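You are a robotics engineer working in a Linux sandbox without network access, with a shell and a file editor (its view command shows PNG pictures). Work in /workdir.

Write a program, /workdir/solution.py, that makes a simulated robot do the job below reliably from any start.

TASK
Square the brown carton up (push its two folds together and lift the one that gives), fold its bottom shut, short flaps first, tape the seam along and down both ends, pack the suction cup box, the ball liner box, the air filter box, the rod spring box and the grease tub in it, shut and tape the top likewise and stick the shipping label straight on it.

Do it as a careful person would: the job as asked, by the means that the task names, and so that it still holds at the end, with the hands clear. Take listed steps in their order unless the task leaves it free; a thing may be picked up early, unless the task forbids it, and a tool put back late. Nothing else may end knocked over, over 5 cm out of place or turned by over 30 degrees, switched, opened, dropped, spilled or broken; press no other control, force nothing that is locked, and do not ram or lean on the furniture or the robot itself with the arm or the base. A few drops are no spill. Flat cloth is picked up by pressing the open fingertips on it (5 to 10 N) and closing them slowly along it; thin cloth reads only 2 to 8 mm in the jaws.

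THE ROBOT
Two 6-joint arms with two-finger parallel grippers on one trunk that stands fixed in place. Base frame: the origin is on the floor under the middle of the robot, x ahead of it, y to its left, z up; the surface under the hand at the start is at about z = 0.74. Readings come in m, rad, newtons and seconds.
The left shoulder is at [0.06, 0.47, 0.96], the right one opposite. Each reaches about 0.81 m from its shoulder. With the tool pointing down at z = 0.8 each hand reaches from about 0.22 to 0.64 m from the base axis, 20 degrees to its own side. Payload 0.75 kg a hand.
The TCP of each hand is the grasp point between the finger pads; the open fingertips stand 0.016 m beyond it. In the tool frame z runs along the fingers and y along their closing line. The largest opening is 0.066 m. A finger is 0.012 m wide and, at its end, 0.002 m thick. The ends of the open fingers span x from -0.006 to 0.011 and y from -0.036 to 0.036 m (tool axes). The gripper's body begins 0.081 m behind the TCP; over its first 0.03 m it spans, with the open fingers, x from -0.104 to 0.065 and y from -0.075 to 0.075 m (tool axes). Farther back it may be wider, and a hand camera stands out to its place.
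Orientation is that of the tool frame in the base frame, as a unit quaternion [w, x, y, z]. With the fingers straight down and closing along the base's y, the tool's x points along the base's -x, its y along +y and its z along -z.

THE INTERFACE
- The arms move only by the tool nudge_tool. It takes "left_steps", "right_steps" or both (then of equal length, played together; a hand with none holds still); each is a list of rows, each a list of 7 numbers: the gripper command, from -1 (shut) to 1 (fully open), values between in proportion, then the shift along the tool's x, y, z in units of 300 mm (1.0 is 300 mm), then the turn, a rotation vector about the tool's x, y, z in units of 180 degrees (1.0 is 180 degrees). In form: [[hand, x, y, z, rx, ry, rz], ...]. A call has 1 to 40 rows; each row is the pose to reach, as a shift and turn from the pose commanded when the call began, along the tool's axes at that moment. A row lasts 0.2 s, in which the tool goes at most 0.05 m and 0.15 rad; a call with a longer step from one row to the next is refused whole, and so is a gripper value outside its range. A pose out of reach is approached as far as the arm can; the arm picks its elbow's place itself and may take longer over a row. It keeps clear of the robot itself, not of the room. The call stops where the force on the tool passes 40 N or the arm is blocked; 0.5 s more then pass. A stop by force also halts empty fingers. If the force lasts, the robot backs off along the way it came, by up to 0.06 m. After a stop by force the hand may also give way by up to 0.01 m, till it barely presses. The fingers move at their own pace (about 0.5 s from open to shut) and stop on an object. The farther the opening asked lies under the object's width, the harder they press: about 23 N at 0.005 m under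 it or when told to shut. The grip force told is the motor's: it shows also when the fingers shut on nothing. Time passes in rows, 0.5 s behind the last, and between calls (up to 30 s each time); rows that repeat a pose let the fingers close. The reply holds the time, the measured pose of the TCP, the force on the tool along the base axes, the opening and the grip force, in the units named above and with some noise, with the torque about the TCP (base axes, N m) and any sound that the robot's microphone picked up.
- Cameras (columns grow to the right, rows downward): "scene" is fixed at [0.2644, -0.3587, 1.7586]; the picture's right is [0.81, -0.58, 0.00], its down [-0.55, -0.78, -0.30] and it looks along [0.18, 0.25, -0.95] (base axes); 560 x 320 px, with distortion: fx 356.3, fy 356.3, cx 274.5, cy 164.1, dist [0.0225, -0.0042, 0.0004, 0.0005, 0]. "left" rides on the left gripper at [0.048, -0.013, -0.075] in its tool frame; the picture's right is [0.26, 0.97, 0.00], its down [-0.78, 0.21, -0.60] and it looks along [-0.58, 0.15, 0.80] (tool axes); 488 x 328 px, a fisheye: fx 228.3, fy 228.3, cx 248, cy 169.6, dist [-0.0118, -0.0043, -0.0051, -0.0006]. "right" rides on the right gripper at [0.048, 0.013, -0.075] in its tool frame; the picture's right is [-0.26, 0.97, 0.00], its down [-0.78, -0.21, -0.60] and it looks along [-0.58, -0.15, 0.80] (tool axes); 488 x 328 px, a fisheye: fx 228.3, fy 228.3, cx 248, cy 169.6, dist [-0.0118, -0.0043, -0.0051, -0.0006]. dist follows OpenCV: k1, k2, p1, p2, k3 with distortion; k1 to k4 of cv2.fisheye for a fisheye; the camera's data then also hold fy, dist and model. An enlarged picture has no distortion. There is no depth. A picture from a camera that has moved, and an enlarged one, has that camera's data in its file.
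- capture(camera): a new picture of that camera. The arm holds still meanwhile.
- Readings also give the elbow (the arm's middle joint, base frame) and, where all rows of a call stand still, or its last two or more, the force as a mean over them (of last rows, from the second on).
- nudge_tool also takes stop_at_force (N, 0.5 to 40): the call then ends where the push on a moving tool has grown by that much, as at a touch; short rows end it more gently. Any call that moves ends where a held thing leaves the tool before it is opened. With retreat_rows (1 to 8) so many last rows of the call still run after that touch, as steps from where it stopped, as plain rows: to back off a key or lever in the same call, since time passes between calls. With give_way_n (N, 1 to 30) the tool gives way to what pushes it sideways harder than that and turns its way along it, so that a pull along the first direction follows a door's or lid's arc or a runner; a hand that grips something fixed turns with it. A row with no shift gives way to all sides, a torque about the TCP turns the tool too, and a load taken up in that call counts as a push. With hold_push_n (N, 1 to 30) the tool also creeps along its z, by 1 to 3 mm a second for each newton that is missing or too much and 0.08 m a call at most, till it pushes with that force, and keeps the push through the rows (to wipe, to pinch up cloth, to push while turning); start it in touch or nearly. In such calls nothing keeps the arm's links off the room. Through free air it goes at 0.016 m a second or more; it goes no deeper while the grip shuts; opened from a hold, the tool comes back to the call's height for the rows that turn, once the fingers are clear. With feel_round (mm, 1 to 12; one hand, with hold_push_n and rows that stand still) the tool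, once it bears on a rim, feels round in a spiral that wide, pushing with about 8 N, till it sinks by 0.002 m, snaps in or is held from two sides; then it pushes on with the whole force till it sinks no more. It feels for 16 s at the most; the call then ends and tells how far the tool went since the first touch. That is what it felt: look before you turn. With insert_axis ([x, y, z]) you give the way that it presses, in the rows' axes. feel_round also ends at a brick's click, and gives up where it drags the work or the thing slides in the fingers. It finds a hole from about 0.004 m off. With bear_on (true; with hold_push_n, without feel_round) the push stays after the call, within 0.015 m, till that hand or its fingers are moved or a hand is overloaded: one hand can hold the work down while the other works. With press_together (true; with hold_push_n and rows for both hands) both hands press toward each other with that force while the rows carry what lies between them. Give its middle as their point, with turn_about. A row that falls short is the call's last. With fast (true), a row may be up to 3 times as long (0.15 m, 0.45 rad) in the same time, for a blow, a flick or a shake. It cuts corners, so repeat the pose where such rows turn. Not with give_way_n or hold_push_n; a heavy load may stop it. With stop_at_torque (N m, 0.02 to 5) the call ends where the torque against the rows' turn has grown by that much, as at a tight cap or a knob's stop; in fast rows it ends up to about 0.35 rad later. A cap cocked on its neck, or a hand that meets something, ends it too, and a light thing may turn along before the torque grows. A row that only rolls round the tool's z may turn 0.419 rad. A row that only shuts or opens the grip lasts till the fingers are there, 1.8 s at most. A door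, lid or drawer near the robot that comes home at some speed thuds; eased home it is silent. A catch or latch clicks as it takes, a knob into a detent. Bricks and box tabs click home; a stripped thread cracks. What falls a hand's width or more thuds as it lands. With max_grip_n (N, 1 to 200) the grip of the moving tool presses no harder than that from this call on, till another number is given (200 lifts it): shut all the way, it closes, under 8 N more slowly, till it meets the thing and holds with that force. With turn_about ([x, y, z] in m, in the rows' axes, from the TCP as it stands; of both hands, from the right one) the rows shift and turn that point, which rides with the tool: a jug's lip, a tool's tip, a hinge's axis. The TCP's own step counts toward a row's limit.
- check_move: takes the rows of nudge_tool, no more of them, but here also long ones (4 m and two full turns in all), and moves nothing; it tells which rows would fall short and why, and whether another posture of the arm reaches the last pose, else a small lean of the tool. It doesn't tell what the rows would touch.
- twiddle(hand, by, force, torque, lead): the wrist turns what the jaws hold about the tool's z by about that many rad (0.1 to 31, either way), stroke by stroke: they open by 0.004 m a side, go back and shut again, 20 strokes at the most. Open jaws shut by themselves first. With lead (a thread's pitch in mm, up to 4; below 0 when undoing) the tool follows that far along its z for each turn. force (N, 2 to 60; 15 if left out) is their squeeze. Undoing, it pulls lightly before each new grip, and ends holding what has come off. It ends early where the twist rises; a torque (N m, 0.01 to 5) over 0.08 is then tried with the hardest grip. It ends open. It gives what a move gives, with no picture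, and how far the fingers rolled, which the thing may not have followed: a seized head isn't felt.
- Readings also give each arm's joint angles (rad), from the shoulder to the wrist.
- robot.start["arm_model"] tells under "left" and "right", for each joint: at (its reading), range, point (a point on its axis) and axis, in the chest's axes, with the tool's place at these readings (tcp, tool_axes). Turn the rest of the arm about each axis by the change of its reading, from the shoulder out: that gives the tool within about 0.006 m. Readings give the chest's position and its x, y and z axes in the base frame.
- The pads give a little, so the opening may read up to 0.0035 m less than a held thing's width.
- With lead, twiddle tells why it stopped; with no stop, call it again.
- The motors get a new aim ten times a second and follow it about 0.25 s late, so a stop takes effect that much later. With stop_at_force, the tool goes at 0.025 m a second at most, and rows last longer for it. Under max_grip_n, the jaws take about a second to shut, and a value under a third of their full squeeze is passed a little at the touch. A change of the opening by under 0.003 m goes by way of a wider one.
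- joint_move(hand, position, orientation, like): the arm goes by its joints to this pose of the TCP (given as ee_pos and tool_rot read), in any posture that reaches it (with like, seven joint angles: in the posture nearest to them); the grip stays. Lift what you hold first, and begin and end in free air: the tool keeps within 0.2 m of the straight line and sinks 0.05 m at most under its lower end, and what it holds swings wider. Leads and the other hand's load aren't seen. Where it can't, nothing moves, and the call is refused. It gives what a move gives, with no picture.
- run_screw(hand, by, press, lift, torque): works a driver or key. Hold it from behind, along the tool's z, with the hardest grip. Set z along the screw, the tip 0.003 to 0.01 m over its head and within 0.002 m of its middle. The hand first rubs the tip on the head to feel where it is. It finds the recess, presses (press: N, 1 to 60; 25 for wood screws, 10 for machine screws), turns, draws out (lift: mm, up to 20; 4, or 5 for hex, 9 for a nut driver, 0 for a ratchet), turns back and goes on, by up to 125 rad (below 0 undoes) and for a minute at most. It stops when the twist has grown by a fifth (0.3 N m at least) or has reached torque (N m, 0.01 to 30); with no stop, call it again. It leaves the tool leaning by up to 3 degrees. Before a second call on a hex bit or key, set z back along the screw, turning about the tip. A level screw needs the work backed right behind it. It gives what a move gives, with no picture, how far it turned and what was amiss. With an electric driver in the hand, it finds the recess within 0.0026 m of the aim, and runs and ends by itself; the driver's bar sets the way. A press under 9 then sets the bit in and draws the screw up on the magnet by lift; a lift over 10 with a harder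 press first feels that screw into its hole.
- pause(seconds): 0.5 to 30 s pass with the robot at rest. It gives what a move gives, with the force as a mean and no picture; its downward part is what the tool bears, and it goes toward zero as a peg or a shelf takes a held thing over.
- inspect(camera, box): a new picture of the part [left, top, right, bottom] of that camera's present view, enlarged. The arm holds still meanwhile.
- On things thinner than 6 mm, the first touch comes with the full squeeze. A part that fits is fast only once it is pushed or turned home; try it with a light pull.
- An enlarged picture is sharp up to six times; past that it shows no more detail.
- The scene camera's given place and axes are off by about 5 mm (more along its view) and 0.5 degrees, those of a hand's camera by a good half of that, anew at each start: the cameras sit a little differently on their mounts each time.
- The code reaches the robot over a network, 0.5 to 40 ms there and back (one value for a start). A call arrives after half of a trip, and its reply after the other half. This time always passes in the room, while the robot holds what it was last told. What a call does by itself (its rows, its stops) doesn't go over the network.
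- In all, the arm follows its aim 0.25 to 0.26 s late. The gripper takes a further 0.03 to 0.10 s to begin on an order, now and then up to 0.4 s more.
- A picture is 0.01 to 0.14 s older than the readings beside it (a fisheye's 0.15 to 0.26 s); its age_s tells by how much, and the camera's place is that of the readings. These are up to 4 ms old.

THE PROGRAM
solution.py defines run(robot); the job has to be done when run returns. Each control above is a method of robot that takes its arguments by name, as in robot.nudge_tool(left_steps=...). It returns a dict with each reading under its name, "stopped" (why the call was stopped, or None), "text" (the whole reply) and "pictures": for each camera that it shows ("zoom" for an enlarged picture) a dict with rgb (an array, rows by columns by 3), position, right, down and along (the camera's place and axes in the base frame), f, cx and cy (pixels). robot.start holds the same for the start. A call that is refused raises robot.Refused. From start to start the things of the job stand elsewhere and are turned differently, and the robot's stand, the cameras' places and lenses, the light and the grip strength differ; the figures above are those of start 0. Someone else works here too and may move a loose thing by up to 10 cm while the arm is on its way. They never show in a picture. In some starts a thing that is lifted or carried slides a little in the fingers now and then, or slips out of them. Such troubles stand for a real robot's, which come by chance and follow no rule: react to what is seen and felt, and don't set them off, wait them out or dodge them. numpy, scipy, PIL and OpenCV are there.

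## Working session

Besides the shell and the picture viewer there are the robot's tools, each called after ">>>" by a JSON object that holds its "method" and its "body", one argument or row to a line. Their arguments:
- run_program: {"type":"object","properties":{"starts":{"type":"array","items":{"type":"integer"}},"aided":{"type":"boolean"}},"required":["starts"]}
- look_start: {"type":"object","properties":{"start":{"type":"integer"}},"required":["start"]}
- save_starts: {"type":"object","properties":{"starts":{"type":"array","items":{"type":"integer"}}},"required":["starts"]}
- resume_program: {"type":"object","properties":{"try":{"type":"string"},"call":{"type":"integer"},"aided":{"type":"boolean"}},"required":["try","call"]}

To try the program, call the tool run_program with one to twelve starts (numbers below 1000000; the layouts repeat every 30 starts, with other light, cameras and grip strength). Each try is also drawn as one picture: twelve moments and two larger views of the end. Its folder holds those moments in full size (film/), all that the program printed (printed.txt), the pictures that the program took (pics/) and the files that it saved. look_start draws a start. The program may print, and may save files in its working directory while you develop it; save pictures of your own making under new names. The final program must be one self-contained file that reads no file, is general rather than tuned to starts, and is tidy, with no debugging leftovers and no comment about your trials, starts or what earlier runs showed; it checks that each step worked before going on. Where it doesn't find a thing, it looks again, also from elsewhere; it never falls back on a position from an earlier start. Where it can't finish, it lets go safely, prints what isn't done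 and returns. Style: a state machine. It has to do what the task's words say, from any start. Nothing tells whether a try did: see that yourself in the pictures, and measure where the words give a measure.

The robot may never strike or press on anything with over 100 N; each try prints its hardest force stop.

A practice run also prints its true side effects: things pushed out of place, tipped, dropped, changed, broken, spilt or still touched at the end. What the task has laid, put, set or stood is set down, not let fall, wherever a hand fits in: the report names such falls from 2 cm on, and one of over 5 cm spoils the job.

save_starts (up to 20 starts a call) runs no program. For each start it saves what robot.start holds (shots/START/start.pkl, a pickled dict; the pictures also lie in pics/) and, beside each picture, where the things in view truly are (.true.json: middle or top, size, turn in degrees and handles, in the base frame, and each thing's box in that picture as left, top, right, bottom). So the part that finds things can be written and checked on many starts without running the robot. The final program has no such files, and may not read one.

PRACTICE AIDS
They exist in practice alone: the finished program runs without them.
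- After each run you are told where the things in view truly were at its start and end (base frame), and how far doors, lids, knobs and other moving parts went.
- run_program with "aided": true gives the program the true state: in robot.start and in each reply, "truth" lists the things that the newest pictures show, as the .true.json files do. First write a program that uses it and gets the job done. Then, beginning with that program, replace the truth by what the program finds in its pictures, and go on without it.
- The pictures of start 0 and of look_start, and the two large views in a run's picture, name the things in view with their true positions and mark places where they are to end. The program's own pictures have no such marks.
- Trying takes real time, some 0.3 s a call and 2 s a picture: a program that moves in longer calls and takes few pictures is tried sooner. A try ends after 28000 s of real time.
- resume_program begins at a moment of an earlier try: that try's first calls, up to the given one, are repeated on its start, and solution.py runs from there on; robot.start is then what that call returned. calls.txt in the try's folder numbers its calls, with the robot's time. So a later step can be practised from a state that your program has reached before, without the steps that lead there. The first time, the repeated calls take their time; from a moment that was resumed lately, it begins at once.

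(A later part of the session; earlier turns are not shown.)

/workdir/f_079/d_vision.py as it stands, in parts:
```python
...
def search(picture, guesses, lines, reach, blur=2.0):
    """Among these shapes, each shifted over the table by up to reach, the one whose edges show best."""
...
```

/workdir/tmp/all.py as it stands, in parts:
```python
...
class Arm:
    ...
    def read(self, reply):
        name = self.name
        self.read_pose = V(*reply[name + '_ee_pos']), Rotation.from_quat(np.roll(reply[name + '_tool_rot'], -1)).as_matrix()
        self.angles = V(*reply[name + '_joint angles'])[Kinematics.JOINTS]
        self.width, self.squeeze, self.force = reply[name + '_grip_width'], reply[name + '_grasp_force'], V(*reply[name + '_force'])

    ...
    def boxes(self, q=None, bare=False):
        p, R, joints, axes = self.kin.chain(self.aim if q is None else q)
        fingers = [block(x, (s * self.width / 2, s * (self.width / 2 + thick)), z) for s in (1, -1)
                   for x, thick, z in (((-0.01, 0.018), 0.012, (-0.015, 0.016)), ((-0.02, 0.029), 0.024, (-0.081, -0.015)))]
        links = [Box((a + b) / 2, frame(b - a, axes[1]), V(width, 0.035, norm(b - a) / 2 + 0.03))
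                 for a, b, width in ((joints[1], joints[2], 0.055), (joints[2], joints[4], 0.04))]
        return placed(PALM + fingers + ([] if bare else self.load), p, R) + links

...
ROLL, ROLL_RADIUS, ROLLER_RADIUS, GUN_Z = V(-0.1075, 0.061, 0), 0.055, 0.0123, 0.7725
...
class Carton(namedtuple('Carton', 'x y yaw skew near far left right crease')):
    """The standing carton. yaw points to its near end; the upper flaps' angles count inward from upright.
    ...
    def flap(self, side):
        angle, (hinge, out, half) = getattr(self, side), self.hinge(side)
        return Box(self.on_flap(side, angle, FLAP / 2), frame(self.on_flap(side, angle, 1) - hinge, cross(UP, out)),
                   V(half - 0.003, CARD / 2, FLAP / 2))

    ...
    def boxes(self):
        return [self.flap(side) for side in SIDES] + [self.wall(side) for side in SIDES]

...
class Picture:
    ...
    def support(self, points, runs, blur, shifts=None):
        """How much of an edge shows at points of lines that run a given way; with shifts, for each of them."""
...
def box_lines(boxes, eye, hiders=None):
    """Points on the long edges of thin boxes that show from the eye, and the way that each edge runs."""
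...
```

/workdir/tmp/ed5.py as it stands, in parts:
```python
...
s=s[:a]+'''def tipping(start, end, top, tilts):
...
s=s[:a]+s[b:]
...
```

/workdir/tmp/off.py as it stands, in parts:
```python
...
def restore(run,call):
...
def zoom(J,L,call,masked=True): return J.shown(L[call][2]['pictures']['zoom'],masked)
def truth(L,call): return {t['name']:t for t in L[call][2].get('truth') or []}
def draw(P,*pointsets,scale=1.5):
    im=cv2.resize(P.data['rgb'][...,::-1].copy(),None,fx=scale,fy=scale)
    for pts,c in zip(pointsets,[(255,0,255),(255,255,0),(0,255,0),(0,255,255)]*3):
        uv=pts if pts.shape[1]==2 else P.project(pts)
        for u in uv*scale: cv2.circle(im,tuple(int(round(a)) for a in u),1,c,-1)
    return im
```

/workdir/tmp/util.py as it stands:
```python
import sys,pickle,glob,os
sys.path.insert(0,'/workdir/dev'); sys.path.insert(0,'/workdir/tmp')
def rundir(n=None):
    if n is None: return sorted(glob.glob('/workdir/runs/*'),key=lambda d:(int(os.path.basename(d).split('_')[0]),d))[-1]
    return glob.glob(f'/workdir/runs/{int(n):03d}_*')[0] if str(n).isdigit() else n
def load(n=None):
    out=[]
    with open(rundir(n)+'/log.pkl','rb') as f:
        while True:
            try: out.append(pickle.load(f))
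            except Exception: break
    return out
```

```bash
cd /workdir; grep -h "SEE carton" runs/07[89]_start*/out.txt | grep -v "flaps \[90. 90" | awk '{print}' | python3 -c "
import sys,re
import numpy as np
rows=[]
for l in sys.stdin:
    m=re.search(r'flaps \[(.*?)\] ERR \((-?\d+) (-?\d+)\) (\S+) .* q (\S+)',l)
    if m: rows.append((m.group(1).split(),int(m.group(2)),int(m.group(3)),float(m.group(4)),float(m.group(5))))
big=[r for r in rows if np.hypot(r[1],r[2])>7]
print(len(rows),len(big))
for r in big: print(r)
"; grep -n "^class Carton" -A62 f/c_things.py; grep -n "^def box_lines" -A26 f/d_vision.py;  grep -n "def support" -A16 f/d_vision.py
```

```text
377 84
(['0.', '0.', '0.', '0.'], 7, 1, -0.2, 0.38)
(['68.', '76.', '0.', '0.'], 8, -1, 0.8, 0.48)
(['68.', '76.', '0.', '0.'], 9, -1, 0.4, 0.48)
(['68.', '76.', '0.', '0.'], 11, 1, -1.2, 0.37)
(['0.', '0.', '0.', '0.'], 8, -2, 0.9, 0.35)
(['0.', '0.', '-76.', '-66.'], 7, -1, 0.1, 0.44)
(['0.', '0.', '-63.', '-63.'], 7, -1, -0.2, 0.43)
(['0.', '0.', '-63.', '-63.'], 7, -1, -0.2, 0.37)
(['0.', '0.', '-63.', '-63.'], 7, -2, -0.8, 0.44)
(['0.', '0.', '-63.', '-63.'], 7, -1, -0.2, 0.44)
(['0.', '0.', '-63.', '-63.'], 7, -1, -0.5, 0.45)
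(['0.', '0.', '-63.', '-63.'], 7, -1, -0.4, 0.45)
(['0.', '0.', '-14.', '-6.'], 8, 0, 0.5, 0.33)
(['68.', '70.', '-16.', '-16.'], 8, -2, 1.2, 0.54)
(['68.', '70.', '-16.', '-16.'], 10, 0, 0.1, 0.55)
(['68.', '70.', '-16.', '-16.'], 9, 0, 0.1, 0.54)
(['90.', '90.', '90.', '-16.'], 8, -3, 0.4, 0.46)
(['70.', '70.', '0.', '0.'], 6, -5, 0.2, 0.52)
(['0.', '0.', '0.', '0.'], 3, -8, -0.8, 0.39)
(['0.', '0.', '-62.', '-72.'], 4, -7, -0.1, 0.47)
(['0.', '0.', '-63.', '-63.'], 4, -7, -0.4, 0.43)
(['0.', '0.', '-63.', '-63.'], 3, -7, -0.6, 0.48)
(['0.', '0.', '-63.', '-63.'], 4, -7, -0.0, 0.48)
(['0.', '0.', '-63.', '-63.'], 3, -8, -0.8, 0.49)
(['0.', '0.', '-63.', '-63.'], 4, -8, -0.6, 0.5)
(['0.', '0.', '-63.', '-63.'], 4, -8, -0.3, 0.46)
(['0.', '0.', '-16.', '0.'], 6, -6, -0.2, 0.4)
(['0.', '0.', '-16.', '-16.'], 6, -6, 0.3, 0.38)
(['90.', '90.', '90.', '-16.'], 6, -5, 0.1, 0.54)
(['70.', '70.', '0.', '0.'], 8, -2, 1.0, 0.49)
(['0.', '0.', '0.', '0.'], 7, -3, 0.8, 0.39)
(['0.', '0.', '-62.', '-70.'], 7, -3, 1.1, 0.47)
(['0.', '0.', '-63.', '-63.'], 6, -4, 0.6, 0.5)
(['0.', '0.', '-63.', '-63.'], 6, -4, 0.5, 0.49)
(['0.', '0.', '-63.', '-63.'], 7, -3, 1.2, 0.46)
(['0.', '0.', '-18.', '-16.'], 7, -2, 0.1, 0.41)
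(['0.', '0.', '-16.', '-16.'], 8, -1, 1.1, 0.38)
(['0.', '0.', '0.', '0.'], 6, 4, 0.3, 0.45)
(['68.', '72.', '0.', '0.'], 9, -1, 0.5, 0.51)
(['0.', '0.', '0.', '0.'], 9, -1, -0.1, 0.39)
(['0.', '0.', '-66.', '-68.'], 8, -2, 0.7, 0.46)
(['0.', '0.', '-63.', '-63.'], 8, -3, 0.7, 0.43)
(['0.', '0.', '-63.', '-63.'], 7, -3, 0.1, 0.5)
(['0.', '0.', '-63.', '-63.'], 7, -3, -0.1, 0.48)
(['0.', '0.', '-63.', '-63.'], 7, -3, -0.2, 0.52)
(['0.', '0.', '-63.', '-63.'], 8, -2, -0.1, 0.53)
(['0.', '0.', '-63.', '-63.'], 9, -2, 0.5, 0.48)
(['0.', '0.', '-18.', '-16.'], 9, -2, -0.2, 0.45)
(['0.', '0.', '-16.', '-16.'], 9, -2, -0.2, 0.43)
(['70.', '68.', '-16.', '-16.'], 7, -1, -0.3, 0.62)
(['70.', '68.', '-16.', '-16.'], 7, -1, -0.2, 0.62)
(['90.', '90.', '90.', '-16.'], 8, -1, -0.8, 0.57)
(['68.', '72.', '0.', '0.'], 10, 1, -0.1, 0.44)
(['68.', '72.', '0.', '0.'], 10, 0, 0.1, 0.43)
(['68.', '72.', '0.', '0.'], 8, 0, 1.1, 0.42)
(['0.', '0.', '0.', '0.'], 12, -1, -1.2, 0.31)
(['0.', '0.', '0.', '0.'], 10, -15, -7.1, 0.33)
(['0.', '0.', '0.', '0.'], 21, -3, 0.8, 0.33)
(['0.', '0.', '-42.', '0.'], 17, -6, 3.1, 0.41)
(['0.', '0.', '-42.', '0.'], 14, -3, 0.4, 0.41)
(['0.', '0.', '-42.', '0.'], 14, -2, 0.0, 0.42)
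(['68.', '72.', '0.', '0.'], 5, -6, -0.5, 0.48)
(['68.', '72.', '0.', '0.'], 4, -6, -0.6, 0.47)
(['68.', '72.', '0.', '0.'], 6, -5, -0.3, 0.54)
(['0.', '0.', '0.', '0.'], 4, -7, -0.4, 0.43)
(['0.', '0.', '-62.', '-68.'], 5, -7, 0.6, 0.45)
(['0.', '0.', '-63.', '-63.'], 4, -7, 0.5, 0.43)
(['0.', '0.', '-63.', '-63.'], 5, -7, 0.6, 0.48)
(['0.', '0.', '-63.', '-63.'], 5, -7, 0.6, 0.47)
(['0.', '0.', '-63.', '-63.'], 5, -7, 0.5, 0.5)
(['0.', '0.', '-63.', '-63.'], 5, -7, -0.9, 0.5)
(['0.', '0.', '-63.', '-63.'], 5, -7, 0.5, 0.46)
(['0.', '0.', '-16.', '0.'], 6, -6, -0.8, 0.42)
(['0.', '0.', '-16.', '-16.'], 6, -6, -0.4, 0.39)
(['68.', '68.', '-16.', '-16.'], 5, -5, -0.6, 0.54)
(['68.', '68.', '-16.', '-16.'], 5, -5, -0.6, 0.55)
(['68.', '68.', '-16.', '-16.'], 5, -5, 0.2, 0.56)
(['90.', '90.', '90.', '-16.'], 6, -6, -1.2, 0.57)
(['68.', '68.', '-16.', '-16.'], 6, 4, 0.8, 0.51)
(['68.', '68.', '-16.', '-16.'], 6, 5, 0.7, 0.52)
(['70.', '70.', '0.', '0.'], 7, -1, -0.0, 0.42)
(['0.', '0.', '0.', '0.'], 7, -2, 0.1, 0.43)
(['0.', '0.', '-63.', '-63.'], 5, -5, -0.3, 0.39)
(['0.', '0.', '-63.', '-63.'], 4, -6, -1.9, 0.42)
49:class Carton(namedtuple('Carton', 'x y yaw skew near far left right crease')):
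50-    """The standing carton. yaw points to its near end; the upper flaps' angles count inward from upright.
51-
52-    crease is the height of the long flaps' creases: it stands on its lower flaps or on its taped bottom.
53-    """
54-    ON_FLAPS, ON_BOTTOM = 0.922, 0.846
55-
56-    @property
57-    def centre(self):
58-        return V(self.x, self.y, 0)
59-
60-    @property
61-    def along(self):
62-        return heading(self.yaw)
63-
64-    @property
65-    def across(self):
66-        return heading(self.yaw - 90)
67-
68-    def at(self, along=0.0, across=0.0, up=0.0):
69-        """A point toward the near end, toward the left side and above the long creases."""
70-        return self.centre + self.along * along + self.across * across + UP * (self.crease + up)
71-
72-    def hinge(self, side):
73-        """The middle of a side's upper crease, the side's outward direction and its half length."""
74-        ends = heading(self.yaw - 90 + self.skew)
75-        sign = 1 if side in ('near', 'left') else -1
76-        if side in ('near', 'far'):
77-            return self.at(sign * HALF_LENGTH, up=-CARD), sign * cross(UP, ends), HALF_WIDTH
78-        return self.at() + sign * HALF_WIDTH * ends, sign * self.across, HALF_LENGTH
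79-
80-    def on_flap(self, side, angle, reach, gap=0.0):
81-        """A point off a flap's middle plane, on its outer side, when the flap stands at this angle."""
82-        hinge, out, _ = self.hinge(side)
83-        return hinge + (UP * cosd(angle) - out * sind(angle)) * reach + (out * cosd(angle) + UP * sind(angle)) * gap
84-
85-    def flap(self, side):
86-        angle, (hinge, out, half) = getattr(self, side), self.hinge(side)
87-        return Box(self.on_flap(side, angle, FLAP / 2), frame(self.on_flap(side, angle, 1) - hinge, cross(UP, out)),
88-                   V(half - 0.003, CARD / 2, FLAP / 2))
89-
90-    def wall(self, side):
91-        hinge, out, half = self.hinge(side)
92-        height = hinge[2] - TABLE
93-        return Box(hinge - UP * height / 2, frame(UP, cross(UP, out)), V(half + 0.001, CARD / 2, height / 2))
94-
95-    def boxes(self):
96-        return [self.flap(side) for side in SIDES] + [self.wall(side) for side in SIDES]
97-
98-    def bulk(self):
99-        """The same with the inside filled."""
100-        height = self.crease - TABLE
101-        return self.boxes() + [Box(self.at(up=-height / 2), rotz(self.yaw), V(HALF_LENGTH, HALF_WIDTH, height / 2))]
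102-
103-
104-class Tube(namedtuple('Tube', 'x y yaw angle')):
105-    """The carton lying on a long side. (x, y) is its left fold, yaw points to the right one, angle is how far it is open."""
106-
107-    @property
108-    def fold(self):
109-        return V(self.x, self.y, TABLE)
110-
111-    @property
302:def box_lines(boxes, eye, hiders=None):
303-    """Points on the long edges of thin boxes that show from the eye, and the way that each edge runs."""
304-    points, runs = [], []
305-    for box in boxes:
306-        for axis, other in ((0, 2), (2, 0)):
307-            line = np.linspace(-1, 1, int(box.half[axis] / 0.004) + 3)[1:-1, None] * box.half[axis] * box.axes[:, axis]
308-            for s, t in itertools.product((1, -1), repeat=2):
309-                points.append(box.centre + line + s * box.half[1] * box.axes[:, 1] + t * box.half[other] * box.axes[:, other])
310-                runs.append(np.broadcast_to(box.axes[:, axis], line.shape))
311-    points, runs = np.vstack(points), np.vstack(runs)
312-    shown = ~Solids(hiders or boxes).hide(points, eye, -0.0004)
313-    return points[shown], runs[shown]
314-
315-
316-def flat_lines(tube):
317-    """The outline of the flat carton and the slots between its flaps."""
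318-    length, half = 2 * FLAT_HALF[0], FLAT_HALF[1]
319-    lines = [((0, -0.05), (0, 0.05)), ((length, -0.05), (length, 0.05))]
320-    for s in (1, -1):
321-        lines += [((x, s * 0.055), (x, s * (half - 0.006))) for x in (0.003, 0.158, 0.164, length - 0.003)]
322-        lines += [((0.005, s * (half - 0.002)), (0.155, s * (half - 0.002))), ((0.168, s * half), (length - 0.005, s * half))]
323-    axes = rotz(tube.yaw)[:, :2]
324-    parts = [np.linspace(a, b, int(math.dist(a, b) / 0.006)) @ axes.T for a, b in lines]
325-    return (tube.fold + UP * 0.0085 + np.vstack(parts),
326-            np.vstack([np.broadcast_to(unit(part[-1] - part[0]), part.shape) for part in parts]))
327-
328-
152:    def support(self, points, runs, blur, shifts=None):
153-        """How much of an edge shows at points of lines that run a given way; with shifts, for each of them."""
154-        uv = self.project(points)
155-        run = self.project(points + 0.001 * runs) - uv
156-        layer = np.round((np.arctan2(run[:, 1], run[:, 0]) / math.pi + 0.5) * BINS) % BINS
157-        if shifts is not None:
158-            uv = uv + sum(shifts[:, n, None, None] * (self.project(points + 0.01 * axis) - uv) / 0.01
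159-                          for n, axis in enumerate((AHEAD, LEFT)))
160-        return sample(self.edges(blur), np.clip(uv, 0, self.size - 1) + layer[:, None] * V(0, self.size[1]))
161-
162-
163-def climb(score, start, steps, scales=(4, 2, 1, 0.5, 0.25)):
164-    """The nearest peak of a score."""
165-    x = np.array(start, float)
166-    best = score(x)
167-    for scale in scales:
168-        for _ in range(8):
```

```bash
cd /workdir; for d in runs/07[2389]_start*; do awk '/^== .* spread /{f=1;next} f&&/ m L /{print; exit}' $d/out.txt | sed 's/F([^)]*)//g' | grep -o "lag([^)]*)\|>>.*" | tr '\n' ' ' | cut -c1-70 | sed "s|^|${d#runs/} |"; echo; done | grep lag; cd tmp; cat > o3.py <<'EOF'
import sys; sys.path.insert(0,'/workdir/tmp')
from off import *
J,L=restore('079_start37',229); P=zoom(J,L,229)
c=Carton(0.403,-0.112,102,-4,70,76,0,0,Carton.ON_FLAPS)
for a in range(0,80,4):
    o=c._replace(near=a); pts,runs=box_lines([o.flap('near')],P.eye,o.boxes()); s=P.support(pts,runs,0.9); print(a,len(pts),round((s-0.05).sum(),1),round(s.mean(),2),end=' | ')
a=draw(P,box_lines([c.flap('near')],P.eye,c.boxes())[0],scale=1.3); c=c._replace(near=10); b=draw(P,box_lines([c.flap('near')],P.eye,c.boxes())[0],scale=1.3)
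cv2.imwrite('a.png',np.hstack([draw(P,scale=1.3),a,b])); print(P.eye)
EOF
python3 o3.py
```

```text
072_start0 lag(1 -2 8) lag(0 -0 0) 
072_start1 lag(1 -0 7) lag(0 2 -0) 
072_start11 lag(-0 -2 8) lag(0 1 1) 
072_start16 lag(1 -1 8) lag(-0 0 -0) 
072_start19 lag(2 -1 8) lag(-0 1 0) 
072_start20 lag(1 -0 8) lag(0 0 1) 
072_start23 lag(1 -1 7) lag(-2 0 1) 
072_start5 lag(1 -1 7) lag(-1 1 0) 
072_start6 lag(0 -2 7) lag(2 -1 1) 
072_start8 lag(0 -2 8) lag(-2 1 1) 
073_start21 lag(1 -1 9) lag(-2 -1 0) 
073_start22 lag(1 -2 8) lag(0 1 -0) 
073_start25 lag(0 -1 6) lag(0 1 1) 
073_start26 lag(0 -1 7) lag(-0 1 0) 
073_start28 lag(0 -1 7) lag(0 -0 -0) 
073_start29 lag(-0 -2 10) lag(2 -0 1) 
073_start39 lag(-0 -1 4) lag(-0 1 -0) 
073_start47 lag(0 -2 7) lag(-1 0 0) 
078_start35 lag(2 -2 7) lag(-0 1 -0) 
078_start36 lag(0 -0 8) lag(0 -0 0) >> ft0 
078_start38 lag(0 -2 8) lag(-0 1 -0) 
078_start45 lag(-0 -1 7) lag(0 1 1) 
078_start48 lag(1 -1 8) lag(-0 0 1) 
078_start55 lag(0 -0 7) lag(-1 1 0) 
078_start57 lag(1 -2 8) lag(-1 -1 2) 
078_start70 lag(-1 -2 8) lag(-0 1 1) 
078_start73 lag(-0 -1 6) lag(-0 1 1) 
078_start77 lag(-1 -2 9) lag(0 -0 0) 
079_start32 lag(0 -2 19) lag(-0 0 1) >> ft14 
079_start33 lag(1 -1 9) lag(-2 1 2) 
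079_start34 lag(1 -1 7) lag(0 1 -0) 
079_start42 lag(1 -1 8) lag(-0 1 1) 
079_start44 lag(0 -1 6) lag(-0 3 -1) 
079_start45 lag(0 -1 9) lag(-1 1 1) 
079_start49 lag(1 -1 7) lag(-1 -1 1) 
079_start52 lag(0 -1 7) lag(-1 -0 1) 
079_start55 lag(2 0 10) lag(-0 1 0) 
079_start69 lag(1 -0 4) lag(-0 1 0) 
079_start87 lag(-1 -2 9) lag(-0 -0 1) 
0 93 10.7 0.17 | 4 87 15.7 0.23 | 8 80 25.7 0.37 | 12 76 31.6 0.47 | 16 75 21.7 0.34 | 20 72 10.4 0.19 | 24 72 8.2 0.16 | 28 71 8.5 0.17 | 32 68 8.5 0.17 | 36 68 8.2 0.17 | 40 67 8.8 0.18 | 44 66 8.6 0.18 | 48 49 8.8 0.23 | 52 48 9.0 0.24 | 56 47 8.9 0.24 | 60 46 8.4 0.23 | 64 46 12.7 0.33 | 68 46 21.6 0.52 | 72 46 25.4 0.6 | 76 45 17.1 0.43 | [-0.413  0.602  1.613]
```

View /workdir/tmp/a.png

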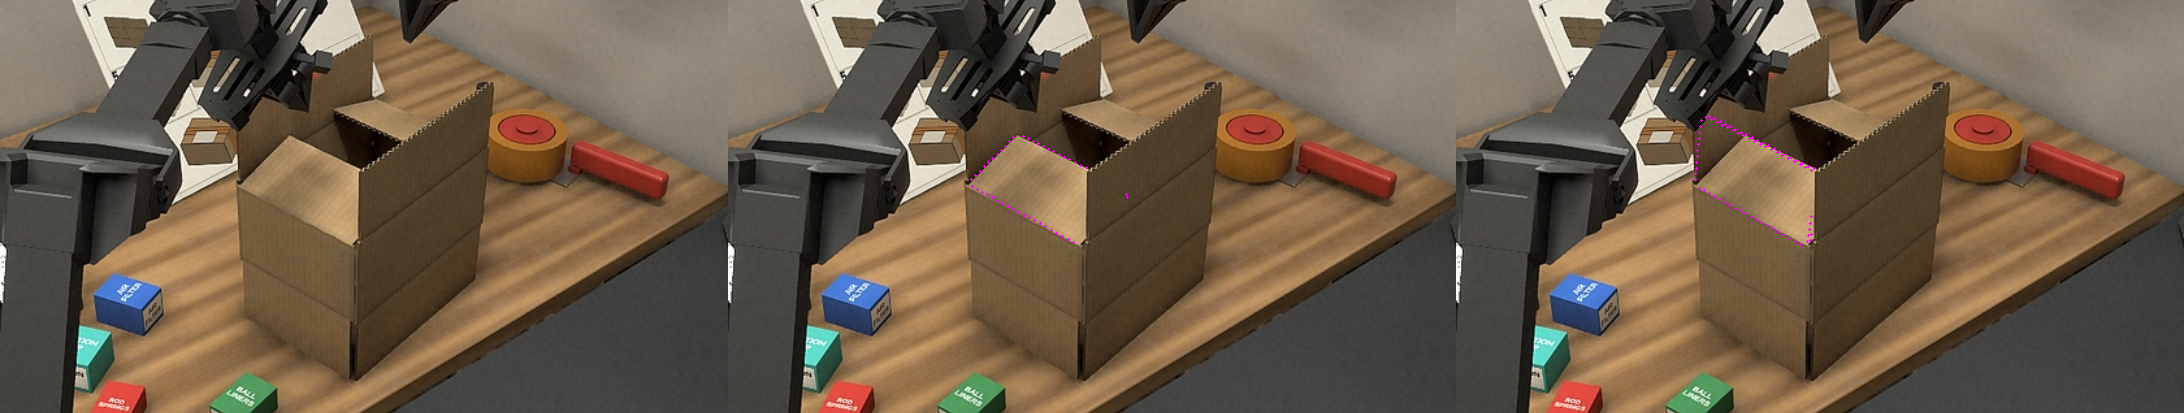

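```bash
cd /workdir; for d in runs/07[89]_start*; do python3 - $d <<'EOF'
import sys,re
L=open(sys.argv[1]+'/out.txt').read().split('\n')
for i,l in enumerate(L):
    if l.startswith('  ROLL'):
        blk=L[i-7:i-2]
        see=[x for x in L[:i] if 'SEE carton' in x][-1]; seat=[x for x in L[:i] if 'SEAT' in x][-1]
        tp=[x.strip() for x in L[i:i+22] if 'TAPE' in x]
        f=lambda x:(re.search(r'\((\S+ \S+ \S+)\) lag\(([^)]*)\)',x).group(2),''.join(w[0] for w in x.split() if w in('rip','snap')))
        try: print(sys.argv[1][5:],re.search(r'carton (\(.*?\))',see).group(1),re.search(r'ERR \(.*?\)',see).group(0),re.search(r'droop=([\d.]+), along=(-[\d.]{5})',seat).groups(),[f(x) for x in blk[1:4]],tp[1:2])
        except Exception as e: print(e)
EOF
done
```

```text
078_start35 (397 -159) ERR (-2 -3) ('61.75', '-0.211') [('1 0 2', ''), ('-11 2 -2', 'r'), ('-9 2 4', 'rr')] ['TAPE [71 70]']
078_start35 (438 -144) ERR (-5 -1) ('62.625', '-0.210') [('2 2 -0', ''), ('-11 5 -4', 'r'), ('-9 5 1', 'rr')] ['TAPE [66 66]']
078_start36 (392 -155) ERR (7 -1) ('51.0', '-0.197') [('1 -1 -2', ''), ('-8 2 -6', 'r'), ('-7 2 2', 'rr')] ['TAPE [71 70]']
078_start36 (441 -141) ERR (4 -0) ('54.375', '-0.197') [('-1 -0 1', ''), ('-10 3 -3', 'r'), ('-9 3 2', 'rr')] ['TAPE [66 65]']
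078_start38 (393 -148) ERR (6 0) ('53.0', '-0.188') [('1 0 -0', ''), ('-10 3 -4', 'r'), ('-9 3 1', 'rr')] ['TAPE [72 71]']
078_start38 (440 -139) ERR (8 -1) ('50.375', '-0.198') [('2 -2 -3', ''), ('-14 3 -3', 'r'), ('-11 4 0', 'rrsr')] ['TAPE [64 63]']
'NoneType' object has no attribute 'group'
'NoneType' object has no attribute 'group'
078_start45 (361 -129) ERR (4 -4) ('45.25', '-0.196') [('1 2 1', ''), ('-10 5 -2', 'r'), ('-9 4 4', 'rr')] ['TAPE [36 38]']
'NoneType' object has no attribute 'group'
'NoneType' object has no attribute 'group'
'NoneType' object has no attribute 'group'
'NoneType' object has no attribute 'group'
078_start48 (398 -152) ERR (5 1) ('52.0', '-0.192') [('1 -1 -2', 'r'), ('-10 2 -6', 'r'), ('-8 2 1', 'rr')] ['TAPE [75 76]']
078_start48 (409 -157) ERR (9 -2) ('52.25', '-0.198') [('1 -0 -2', ''), ('-10 2 -4', 'r'), ('-7 2 -1', 'rr')] ['TAPE [72 72]']
078_start48 (440 -141) ERR (3 2) ('53.625', '-0.197') [('1 -0 -3', ''), ('-7 3 -6', 'r'), ('-5 2 -1', 'r')] ['TAPE [65 65]']
078_start55 (397 -155) ERR (1 0) ('55.25', '-0.196') [('-1 -2 -2', ''), ('-8 0 -6', 'r'), ('-7 -0 0', 'rr')] ['TAPE [71 71]']
078_start55 (435 -136) ERR (1 -1) ('61.25', '-0.213') [('-1 2 -1', 's'), ('-4 2 -2', 'r'), ('-0 2 0', '')] ['TAPE [31  1]']
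078_start57 (393 -157) ERR (-2 4) ('54.125', '-0.194') [('-1 -0 2', ''), ('-10 4 -3', 'r'), ('-9 4 3', 'rr')] ['TAPE [67 69]']
078_start57 (440 -139) ERR (-2 4) ('53.625', '-0.194') [('-3 2 -6', ''), ('-15 5 -7', 'r'), ('-14 5 -4', 'rrsr')] ['TAPE [63 62]']
078_start70 (397 -154) ERR (6 3) ('54.5', '-0.199') [('4 -1 -4', ''), ('-9 2 -6', 'r'), ('-8 2 -1', 'rr')] ['TAPE [69 69]']
078_start70 (438 -141) ERR (5 3) ('54.5', '-0.200') [('3 -3 -6', ''), ('-11 3 -7', 'r'), ('-9 1 -3', 'rrsr')] ['TAPE [65 64]']
078_start73 (389 -156) ERR (-1 0) ('52.875', '-0.193') [('1 -2 -1', ''), ('-11 3 -5', 'sr'), ('-9 2 1', 'rr')] ['TAPE [69 68]']
078_start73 (439 -140) ERR (-1 1) ('54.25', '-0.194') [('3 -1 -5', ''), ('-12 3 -7', 'r'), ('-11 1 -4', 'rrsr')] ['TAPE [64 64]']
078_start77 (387 -154) ERR (3 3) ('53.75', '-0.196') [('-4 1 -0', ''), ('-12 4 -3', 'r'), ('-10 3 2', 'rr')] ['TAPE [70 70]']
078_start77 (434 -137) ERR (1 3) ('49.75', '-0.198') [('-4 2 -0', ''), ('-11 5 -2', 'r'), ('-10 4 0', 'r')] ['TAPE [67 65]']
079_start32 (408 -155) ERR (6 1) ('52.5', '-0.195') [('5 -0 -2', ''), ('8 -2 -7', ''), ('9 -2 -1', '')] ['TAPE [10  9]']
079_start32 (403 -147) ERR (6 1) ('50.0', '-0.198') [('-0 1 1', ''), ('-11 6 -3', 'r'), ('-9 5 2', 'rr')] ['TAPE [69 70]']
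079_start33 (397 -155) ERR (0 0) ('54.625', '-0.197') [('1 -1 1', ''), ('-10 3 -3', 'r'), ('-9 3 2', 'rr')] ['TAPE [69 68]']
079_start33 (438 -143) ERR (-3 1) ('54.5', '-0.198') [('3 2 -4', ''), ('-9 5 -6', 'r'), ('-7 5 -0', 'rr')] ['TAPE [64 64]']
079_start34 (393 -158) ERR (-2 -2) ('53.125', '-0.195') [('-0 -0 1', ''), ('-8 2 -3', 'r'), ('-7 2 3', 'rr')] ['TAPE [68 68]']
079_start42 (393 -158) ERR (-2 2) ('52.75', '-0.193') [('-1 0 -1', ''), ('-11 4 -3', 'r'), ('-9 3 0', 'rr')] ['TAPE [65 65]']
079_start42 (442 -140) ERR (-1 1) ('53.375', '-0.198') [('0 1 0', ''), ('-10 5 -4', 'r'), ('-8 4 1', 'rrsr')] ['TAPE [61 60]']
079_start44 (394 -159) ERR (1 -1) ('54.75', '-0.193') [('1 -1 -3', ''), ('-10 2 -5', 'r'), ('-8 3 0', 'r')] ['TAPE [63 65]']
079_start44 (439 -143) ERR (-1 -1) ('53.875', '-0.191') [('3 -0 1', ''), ('-11 5 -2', 'r'), ('-9 4 1', 'rr')] ['TAPE [58 58]']
079_start45 (392 -155) ERR (1 -3) ('54.75', '-0.195') [('1 -0 -2', ''), ('-12 2 -6', 'r'), ('-9 3 1', 'rr')] ['TAPE [72 72]']
079_start45 (442 -140) ERR (4 -5) ('53.5', '-0.195') [('-2 2 2', ''), ('-9 7 -3', 'r'), ('-8 5 3', 'rr')] ['TAPE [62 62]']
079_start49 (396 -149) ERR (4 1) ('54.125', '-0.194') [('3 -1 -4', ''), ('-10 2 -7', 'r'), ('-8 2 -1', 'rr')] ['TAPE [71 68]']
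079_start49 (405 -153) ERR (6 -1) ('54.375', '-0.197') [('-1 1 -5', ''), ('-12 3 -6', 'r'), ('-11 4 -1', 'rr')] ['TAPE [69 69]']
079_start49 (442 -138) ERR (3 0) ('53.125', '-0.194') [('3 -0 1', ''), ('-10 3 -2', 'r'), ('-9 3 1', 'rr')] ['TAPE [62 61]']
079_start52 (393 -152) ERR (4 4) ('51.5', '-0.194') [('-1 0 -4', ''), ('-11 3 -6', 'r'), ('-10 3 -1', 'rr')] ['TAPE [68 66]']
079_start52 (443 -142) ERR (6 2) ('54.625', '-0.195') [('-4 -0 -3', ''), ('-13 3 -6', 'r'), ('-12 3 -3', 'rr')] ['TAPE [63 61]']
079_start55 (389 -155) ERR (7 -0) ('54.375', '-0.196') [('-2 0 -0', ''), ('-11 2 -3', 'r'), ('-10 2 -1', 'rr')] ['TAPE [70 73]']
079_start55 (438 -142) ERR (5 -1) ('54.0', '-0.195') [('-1 -0 2', ''), ('-10 2 -1', ''), ('-7 2 3', '')] ['TAPE [3 1]']
079_start55 (438 -143) ERR (4 -1) ('53.375', '-0.197') [('-1 0 2', ''), ('-7 3 -2', ''), ('-6 2 2', '')] ['TAPE [2 2]']
079_start69 (394 -153) ERR (-5 1) ('52.5', '-0.194') [('0 1 -1', ''), ('-9 3 -4', 'r'), ('-8 3 0', 'rr')] ['TAPE [67 68]']
079_start69 (437 -137) ERR (-6 1) ('53.625', '-0.196') [('-1 -0 -2', ''), ('-10 2 -5', 'r'), ('-9 2 0', 'rr')] ['TAPE [64 65]']
079_start87 (392 -152) ERR (-1 4) ('52.75', '-0.194') [('2 0 -2', ''), ('-8 2 -5', 'r'), ('-7 3 1', 'rr')] ['TAPE [74 72]']
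079_start87 (438 -141) ERR (-2 2) ('52.5', '-0.197') [('-0 -1 -1', ''), ('-9 2 -5', 'r'), ('-8 1 -1', 'rr')] ['TAPE [65 62]']
```

```bash
cd /workdir/tmp; cat > o4.py <<'EOF'
import sys; sys.path.insert(0,'/workdir/tmp')
from off import *
ims=[]
for run,calls in (('079_start55',(679,682)),('079_start33',None)):
    J,L=restore(run,679)
    caps=[k for k in range(len(L)) if L[k] and L[k][0]=='capture' and k>660 and 'left' in L[k][2]['pictures']]
    print(run,caps)
    for k in caps[:2]: ims.append(cv2.resize(L[k][2]['pictures']['left']['rgb'][...,::-1],None,fx=1.3,fy=1.3))
    if calls:
        z=L[679][2]['pictures']['zoom']['rgb'][...,::-1]; ims.append(cv2.resize(z,(ims[0].shape[1],ims[0].shape[0])))
        for k in range(664,670): print(k,[l for l in L[k][2]['text'].split('\n') if 'heard' in l], L[k][2]['right_torque'], L[k][2]['right_grasp_force'])
ims=ims[:4]
cv2.imwrite('a.png',np.vstack([np.hstack(ims[:2]),np.hstack(ims[2:4])]))
EOF
python3 o4.py; sed -n '/== 790/,$p' ../runs/079_start55/out.txt | tail -5 | cut -c1-150; grep -n "GUN(" ../runs/079_start55/out.txt | sed -n '1,200p' | awk -F'm R' '{print $2}' | tail -9 | cut -c1-120
```

```text
079_start55 [682, 754]
664 ['heard: rip'] [0.15, 0.17, 0.12] 19.5
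665 [] [0.16, 0.42, -0.01] 20.2
666 [] [0.27, 0.52, -0.14] 20.0
667 [] [0.3, 0.61, -0.17] 20.4
668 ['heard: snap, rip, snap'] [0.26, 0.17, -0.04] 20.4
669 [] [0.19, 0.03, -0.03] 19.8
079_start33 [681]
 (605 -232 983) lag(2 -2 -5) F(-9 -2 -6) w22 >> GUN(606 -255 948)-131/88
 (573 -204 979) lag(-6 11 -8) F(10 1 -4) w23 rip >> GUN(579 -229 945)-57/87
 (557 -193 1020) lag(-6 11 -10) F(12 2 -4) w23 rip rip >> GUN(565 -220 989)-44/87
 (533 -186 1038) lag(2 -3 1) F(4 2 3) w22 rip >> GUN(542 -215 1007)-42/88
 (472 -147 1037) lag(4 -4 1) F(5 3 5) w22 rip rip rip >> GUN(482 -176 1007)-42/87
 (268 -11 1005) lag(2 -1 -4) F(-1 -7 0) w22 rip rip rip rip rip rip rip rip >> GUN(287 -49 992)-37/87
 (182 45 929) lag(0 -0 -3) F(2 -7 -2) w22 >> GUN(204 6 934)-36/89
 (210 23 924) lag(-8 2 -8) F(-5 9 -7) w23 >> GUN(234 -15 926)-35/89
 (212 21 889) lag(-7 1 -4) F(-3 -2 -1) w23 snap rip >> GUN(235 -17 890)-35/89
```

View /workdir/tmp/a.png

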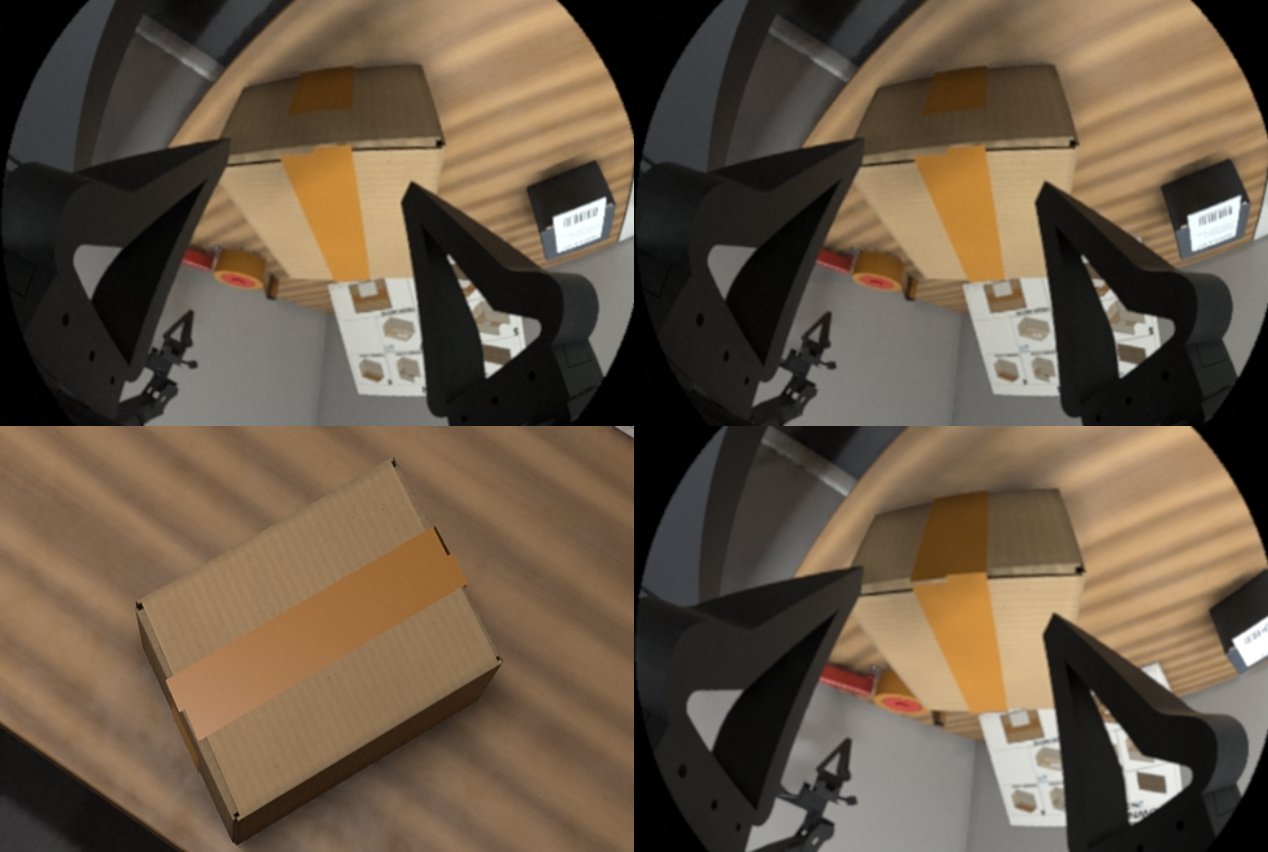

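```bash
cd /workdir; grep -n "GUN_BOXES =" -B8 -A14 f/c_things.py; grep -n "^def gun_upright" -A8 f/*.py; grep -n "^class Seat" -A18 f/*.py; grep -n "def play" -A14 f/f_bench.py; grep -n "^Stroke" -A2 f/e_moves.py; cat > tmp/o5.py <<'EOF'
import sys; sys.path.insert(0,'/workdir/tmp')
from off import *
for run,calls in (('079_start55',(665,666,667)),('079_start55',(737,738,739)),('079_start33',(664,665,666))):
    J,L=restore(run,calls[0])
    for k in calls:
        T=truth(L,k); g=T.get('red tape gun'); c=T.get('brown carton inside')
        print(run,k,{a:b for a,b in (g or {}).items() if a not in('name','box','size','boxes')},L[k][2]['right_force'],np.round(L[k][2]['right_joint angles'],2))
EOF
python3 tmp/o5.py | cut -c1-420
```

```text
34-    if good == TUB:
35-        return drum(box.centre[:2], box.half[0], box.centre[2] - box.half[2], box.centre[2] + box.half[2], 0.86)
36-    return corners(box)
37-
38-
39-# The tape gun's frame: from the middle of the roller, x from the handle to the head, z along the roller.
40-ROLL, ROLL_RADIUS, ROLLER_RADIUS, GUN_Z = V(-0.1075, 0.061, 0), 0.055, 0.0123, 0.7725
41-HANDLE = block((-0.2955, -0.1665), (0.0232, 0.0448), (-0.02, 0.0145))
42:GUN_BOXES = [HANDLE, block((-0.034, 0.013), (-0.013, 0.028), (-0.03, 0.025)), block((-0.19, -0.02), (0.0, 0.07), (-0.0325, -0.025)),
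43-             *(Box(ROLL, rotz(angle), V(0.053, 0.022, 0.028)) for angle in range(0, 180, 45))]
44-GUN_LOOKS = [('red', drum(ROLL[:2], 0.0365, 0.0255, 0.026)), ('dark', drum((0, 0), ROLLER_RADIUS, 0.012, 0.024)),
45-             ('red', corners(Box(HANDLE.centre, HANDLE.axes, HANDLE.half - V(0.001, 0.001, 0.004)))),
46-             ('tape', drum(ROLL[:2], ROLL_RADIUS, -0.024, 0.0245))]
47-
48-
49-class Carton(namedtuple('Carton', 'x y yaw skew near far left right crease')):
50-    """The standing carton. yaw points to its near end; the upper flaps' angles count inward from upright.
51-
52-    crease is the height of the long flaps' creases: it stands on its lower flaps or on its taped bottom.
53-    """
54-    ON_FLAPS, ON_BOTTOM = 0.922, 0.846
55-
56-    @property
f/e_moves.py:296:def gun_upright(point, travel, lean):
f/e_moves.py-297-    """The pose of the gun with its roller on a point and its handle leaning the way that it travels."""
f/e_moves.py-298-    u, v = -travel * sind(lean) - UP * cosd(lean), -travel * cosd(lean) + UP * sind(lean)
f/e_moves.py-299-    return point, np.column_stack([u, v, cross(u, v)])
f/e_moves.py-300-
f/e_moves.py-301-
f/e_moves.py-302-def taping(carton, seat, tilt):
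f/e_moves.py-303-    """The roller's way: up the far end, with the gun at this tilt, and onto the top; along the rest of it, down the near end and off."""
f/e_moves.py-304-    def roller(speed, *places):
f/e_moves.py:263:class Seat(namedtuple('Seat', 'droop along across')):
f/e_moves.py-264-    """How the gun sits in the right hand: it swings about the pads till its handle bears on the hand."""
f/e_moves.py-265-
f/e_moves.py-266-    def tool(self, p, R):
f/e_moves.py-267-        """The tool's pose for a pose of the gun."""
f/e_moves.py-268-        return p + R @ V(self.along, 0.035, self.across), R @ frame(V(sind(self.droop), 0, -cosd(self.droop)), AHEAD)
f/e_moves.py-269-
f/e_moves.py-270-    def gun(self, p, R):
f/e_moves.py-271-        offset, turn = self.tool(np.zeros(3), np.eye(3))
f/e_moves.py-272-        return p - R @ turn.T @ offset, R @ turn.T
f/e_moves.py-273-
f/e_moves.py-274-
f/e_moves.py-275-PICKED, DROOPED = Seat(10, -0.1875, -0.0035), Seat(48, -0.195, -0.004)
f/e_moves.py-276-
f/e_moves.py-277-
f/e_moves.py-278-def fit_seat(picture, tool):
f/e_moves.py-279-    """The gun's seat in a hand that has this pose, or None."""
f/e_moves.py-280-    def score(x):
f/e_moves.py-281-        p, R = Seat(*x).gun(*tool)
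79:    def play(self, strokes):
80-        for part in strokes:
81-            try:
82-                self.arms.move(part.speed, 0.5, part.hold, **part.ways)
83-            except Trouble:
84-                if not part.may_stop:
85-                    raise
86-            if part.check and not part.check[0](self.arms):
87-                raise Trouble(part.check[1])
88-
89-    def perform(self, strokes, **bends):
90-        self.approach(strokes, **bends)
91-        self.play(strokes)
92-
93-    def parks(self, hand):
5:Stroke = namedtuple('Stroke', 'speed ways hold may_stop check', defaults=[False, None])
6-POINT = V(0, 0, TIP[2])
7-OUTSIDE = HALF_LENGTH + CARD / 2
079_start55 665 {'centre': [0.202, 0.008, 0.939], 'yaw': -35.0, 'tilt': 90, 'foot_top_z': [0.828, 1.05], 'handles': [[0.125, 0.062, 0.955]]} [1.4, -6.8, -2.3] [ 1.76  0.75  0.    1.33 -1.34  1.54  0.73]
079_start55 666 {'centre': [0.23, -0.013, 0.934], 'yaw': -34.0, 'tilt': 89, 'foot_top_z': [0.816, 1.051], 'handles': [[0.153, 0.039, 0.954]]} [-4.9, 9.2, -6.3] [ 1.72  0.67  0.    1.49 -1.37  1.47  0.79]
079_start55 667 {'centre': [0.233, -0.013, 0.898], 'yaw': -34.0, 'tilt': 89, 'foot_top_z': [0.777, 1.018], 'handles': [[0.157, 0.039, 0.92]]} [-3.3, 0.1, -0.6] [ 1.71  0.74  0.    1.49 -1.38  1.45  0.87]
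079_start55 737 {'centre': [0.202, 0.006, 0.939], 'yaw': -35.0, 'tilt': 90, 'foot_top_z': [0.829, 1.05], 'handles': [[0.125, 0.061, 0.955]]} [1.5, -7.5, -1.9] [ 1.77  0.75  0.    1.34 -1.34  1.54  0.73]
079_start55 738 {'centre': [0.233, -0.014, 0.932], 'yaw': -34.0, 'tilt': 89, 'foot_top_z': [0.813, 1.051], 'handles': [[0.157, 0.038, 0.953]]} [-5.8, 9.4, -7.1] [ 1.71  0.67  0.    1.49 -1.38  1.46  0.8 ]
079_start55 739 {'centre': [0.235, -0.015, 0.896], 'yaw': -34.0, 'tilt': 90, 'foot_top_z': [0.775, 1.017], 'handles': [[0.159, 0.037, 0.919]]} [-3.4, 0.0, -1.4] [ 1.71  0.74  0.    1.5  -1.4   1.45  0.89]
079_start33 664 {'centre': [0.213, 0.012, 0.934], 'yaw': -37.0, 'tilt': 89, 'foot_top_z': [0.826, 1.043], 'handles': [[0.137, 0.068, 0.948]]} [1.4, -8.2, -2.8] [ 1.74  0.78  0.    1.28 -1.3   1.53  0.71]
079_start33 665 {'centre': [0.238, -0.008, 0.931], 'yaw': -36.0, 'tilt': 89, 'foot_top_z': [0.819, 1.042], 'handles': [[0.162, 0.046, 0.947]]} [-6.3, 11.2, -6.6] [ 1.7   0.7   0.    1.44 -1.33  1.46  0.77]
079_start33 666 {'centre': [0.24, -0.008, 0.897], 'yaw': -36.0, 'tilt': 90, 'foot_top_z': [0.784, 1.01], 'handles': [[0.163, 0.046, 0.914]]} [-4.3, 2.8, -0.6] [ 1.7   0.77  0.    1.45 -1.34  1.44  0.86]
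```

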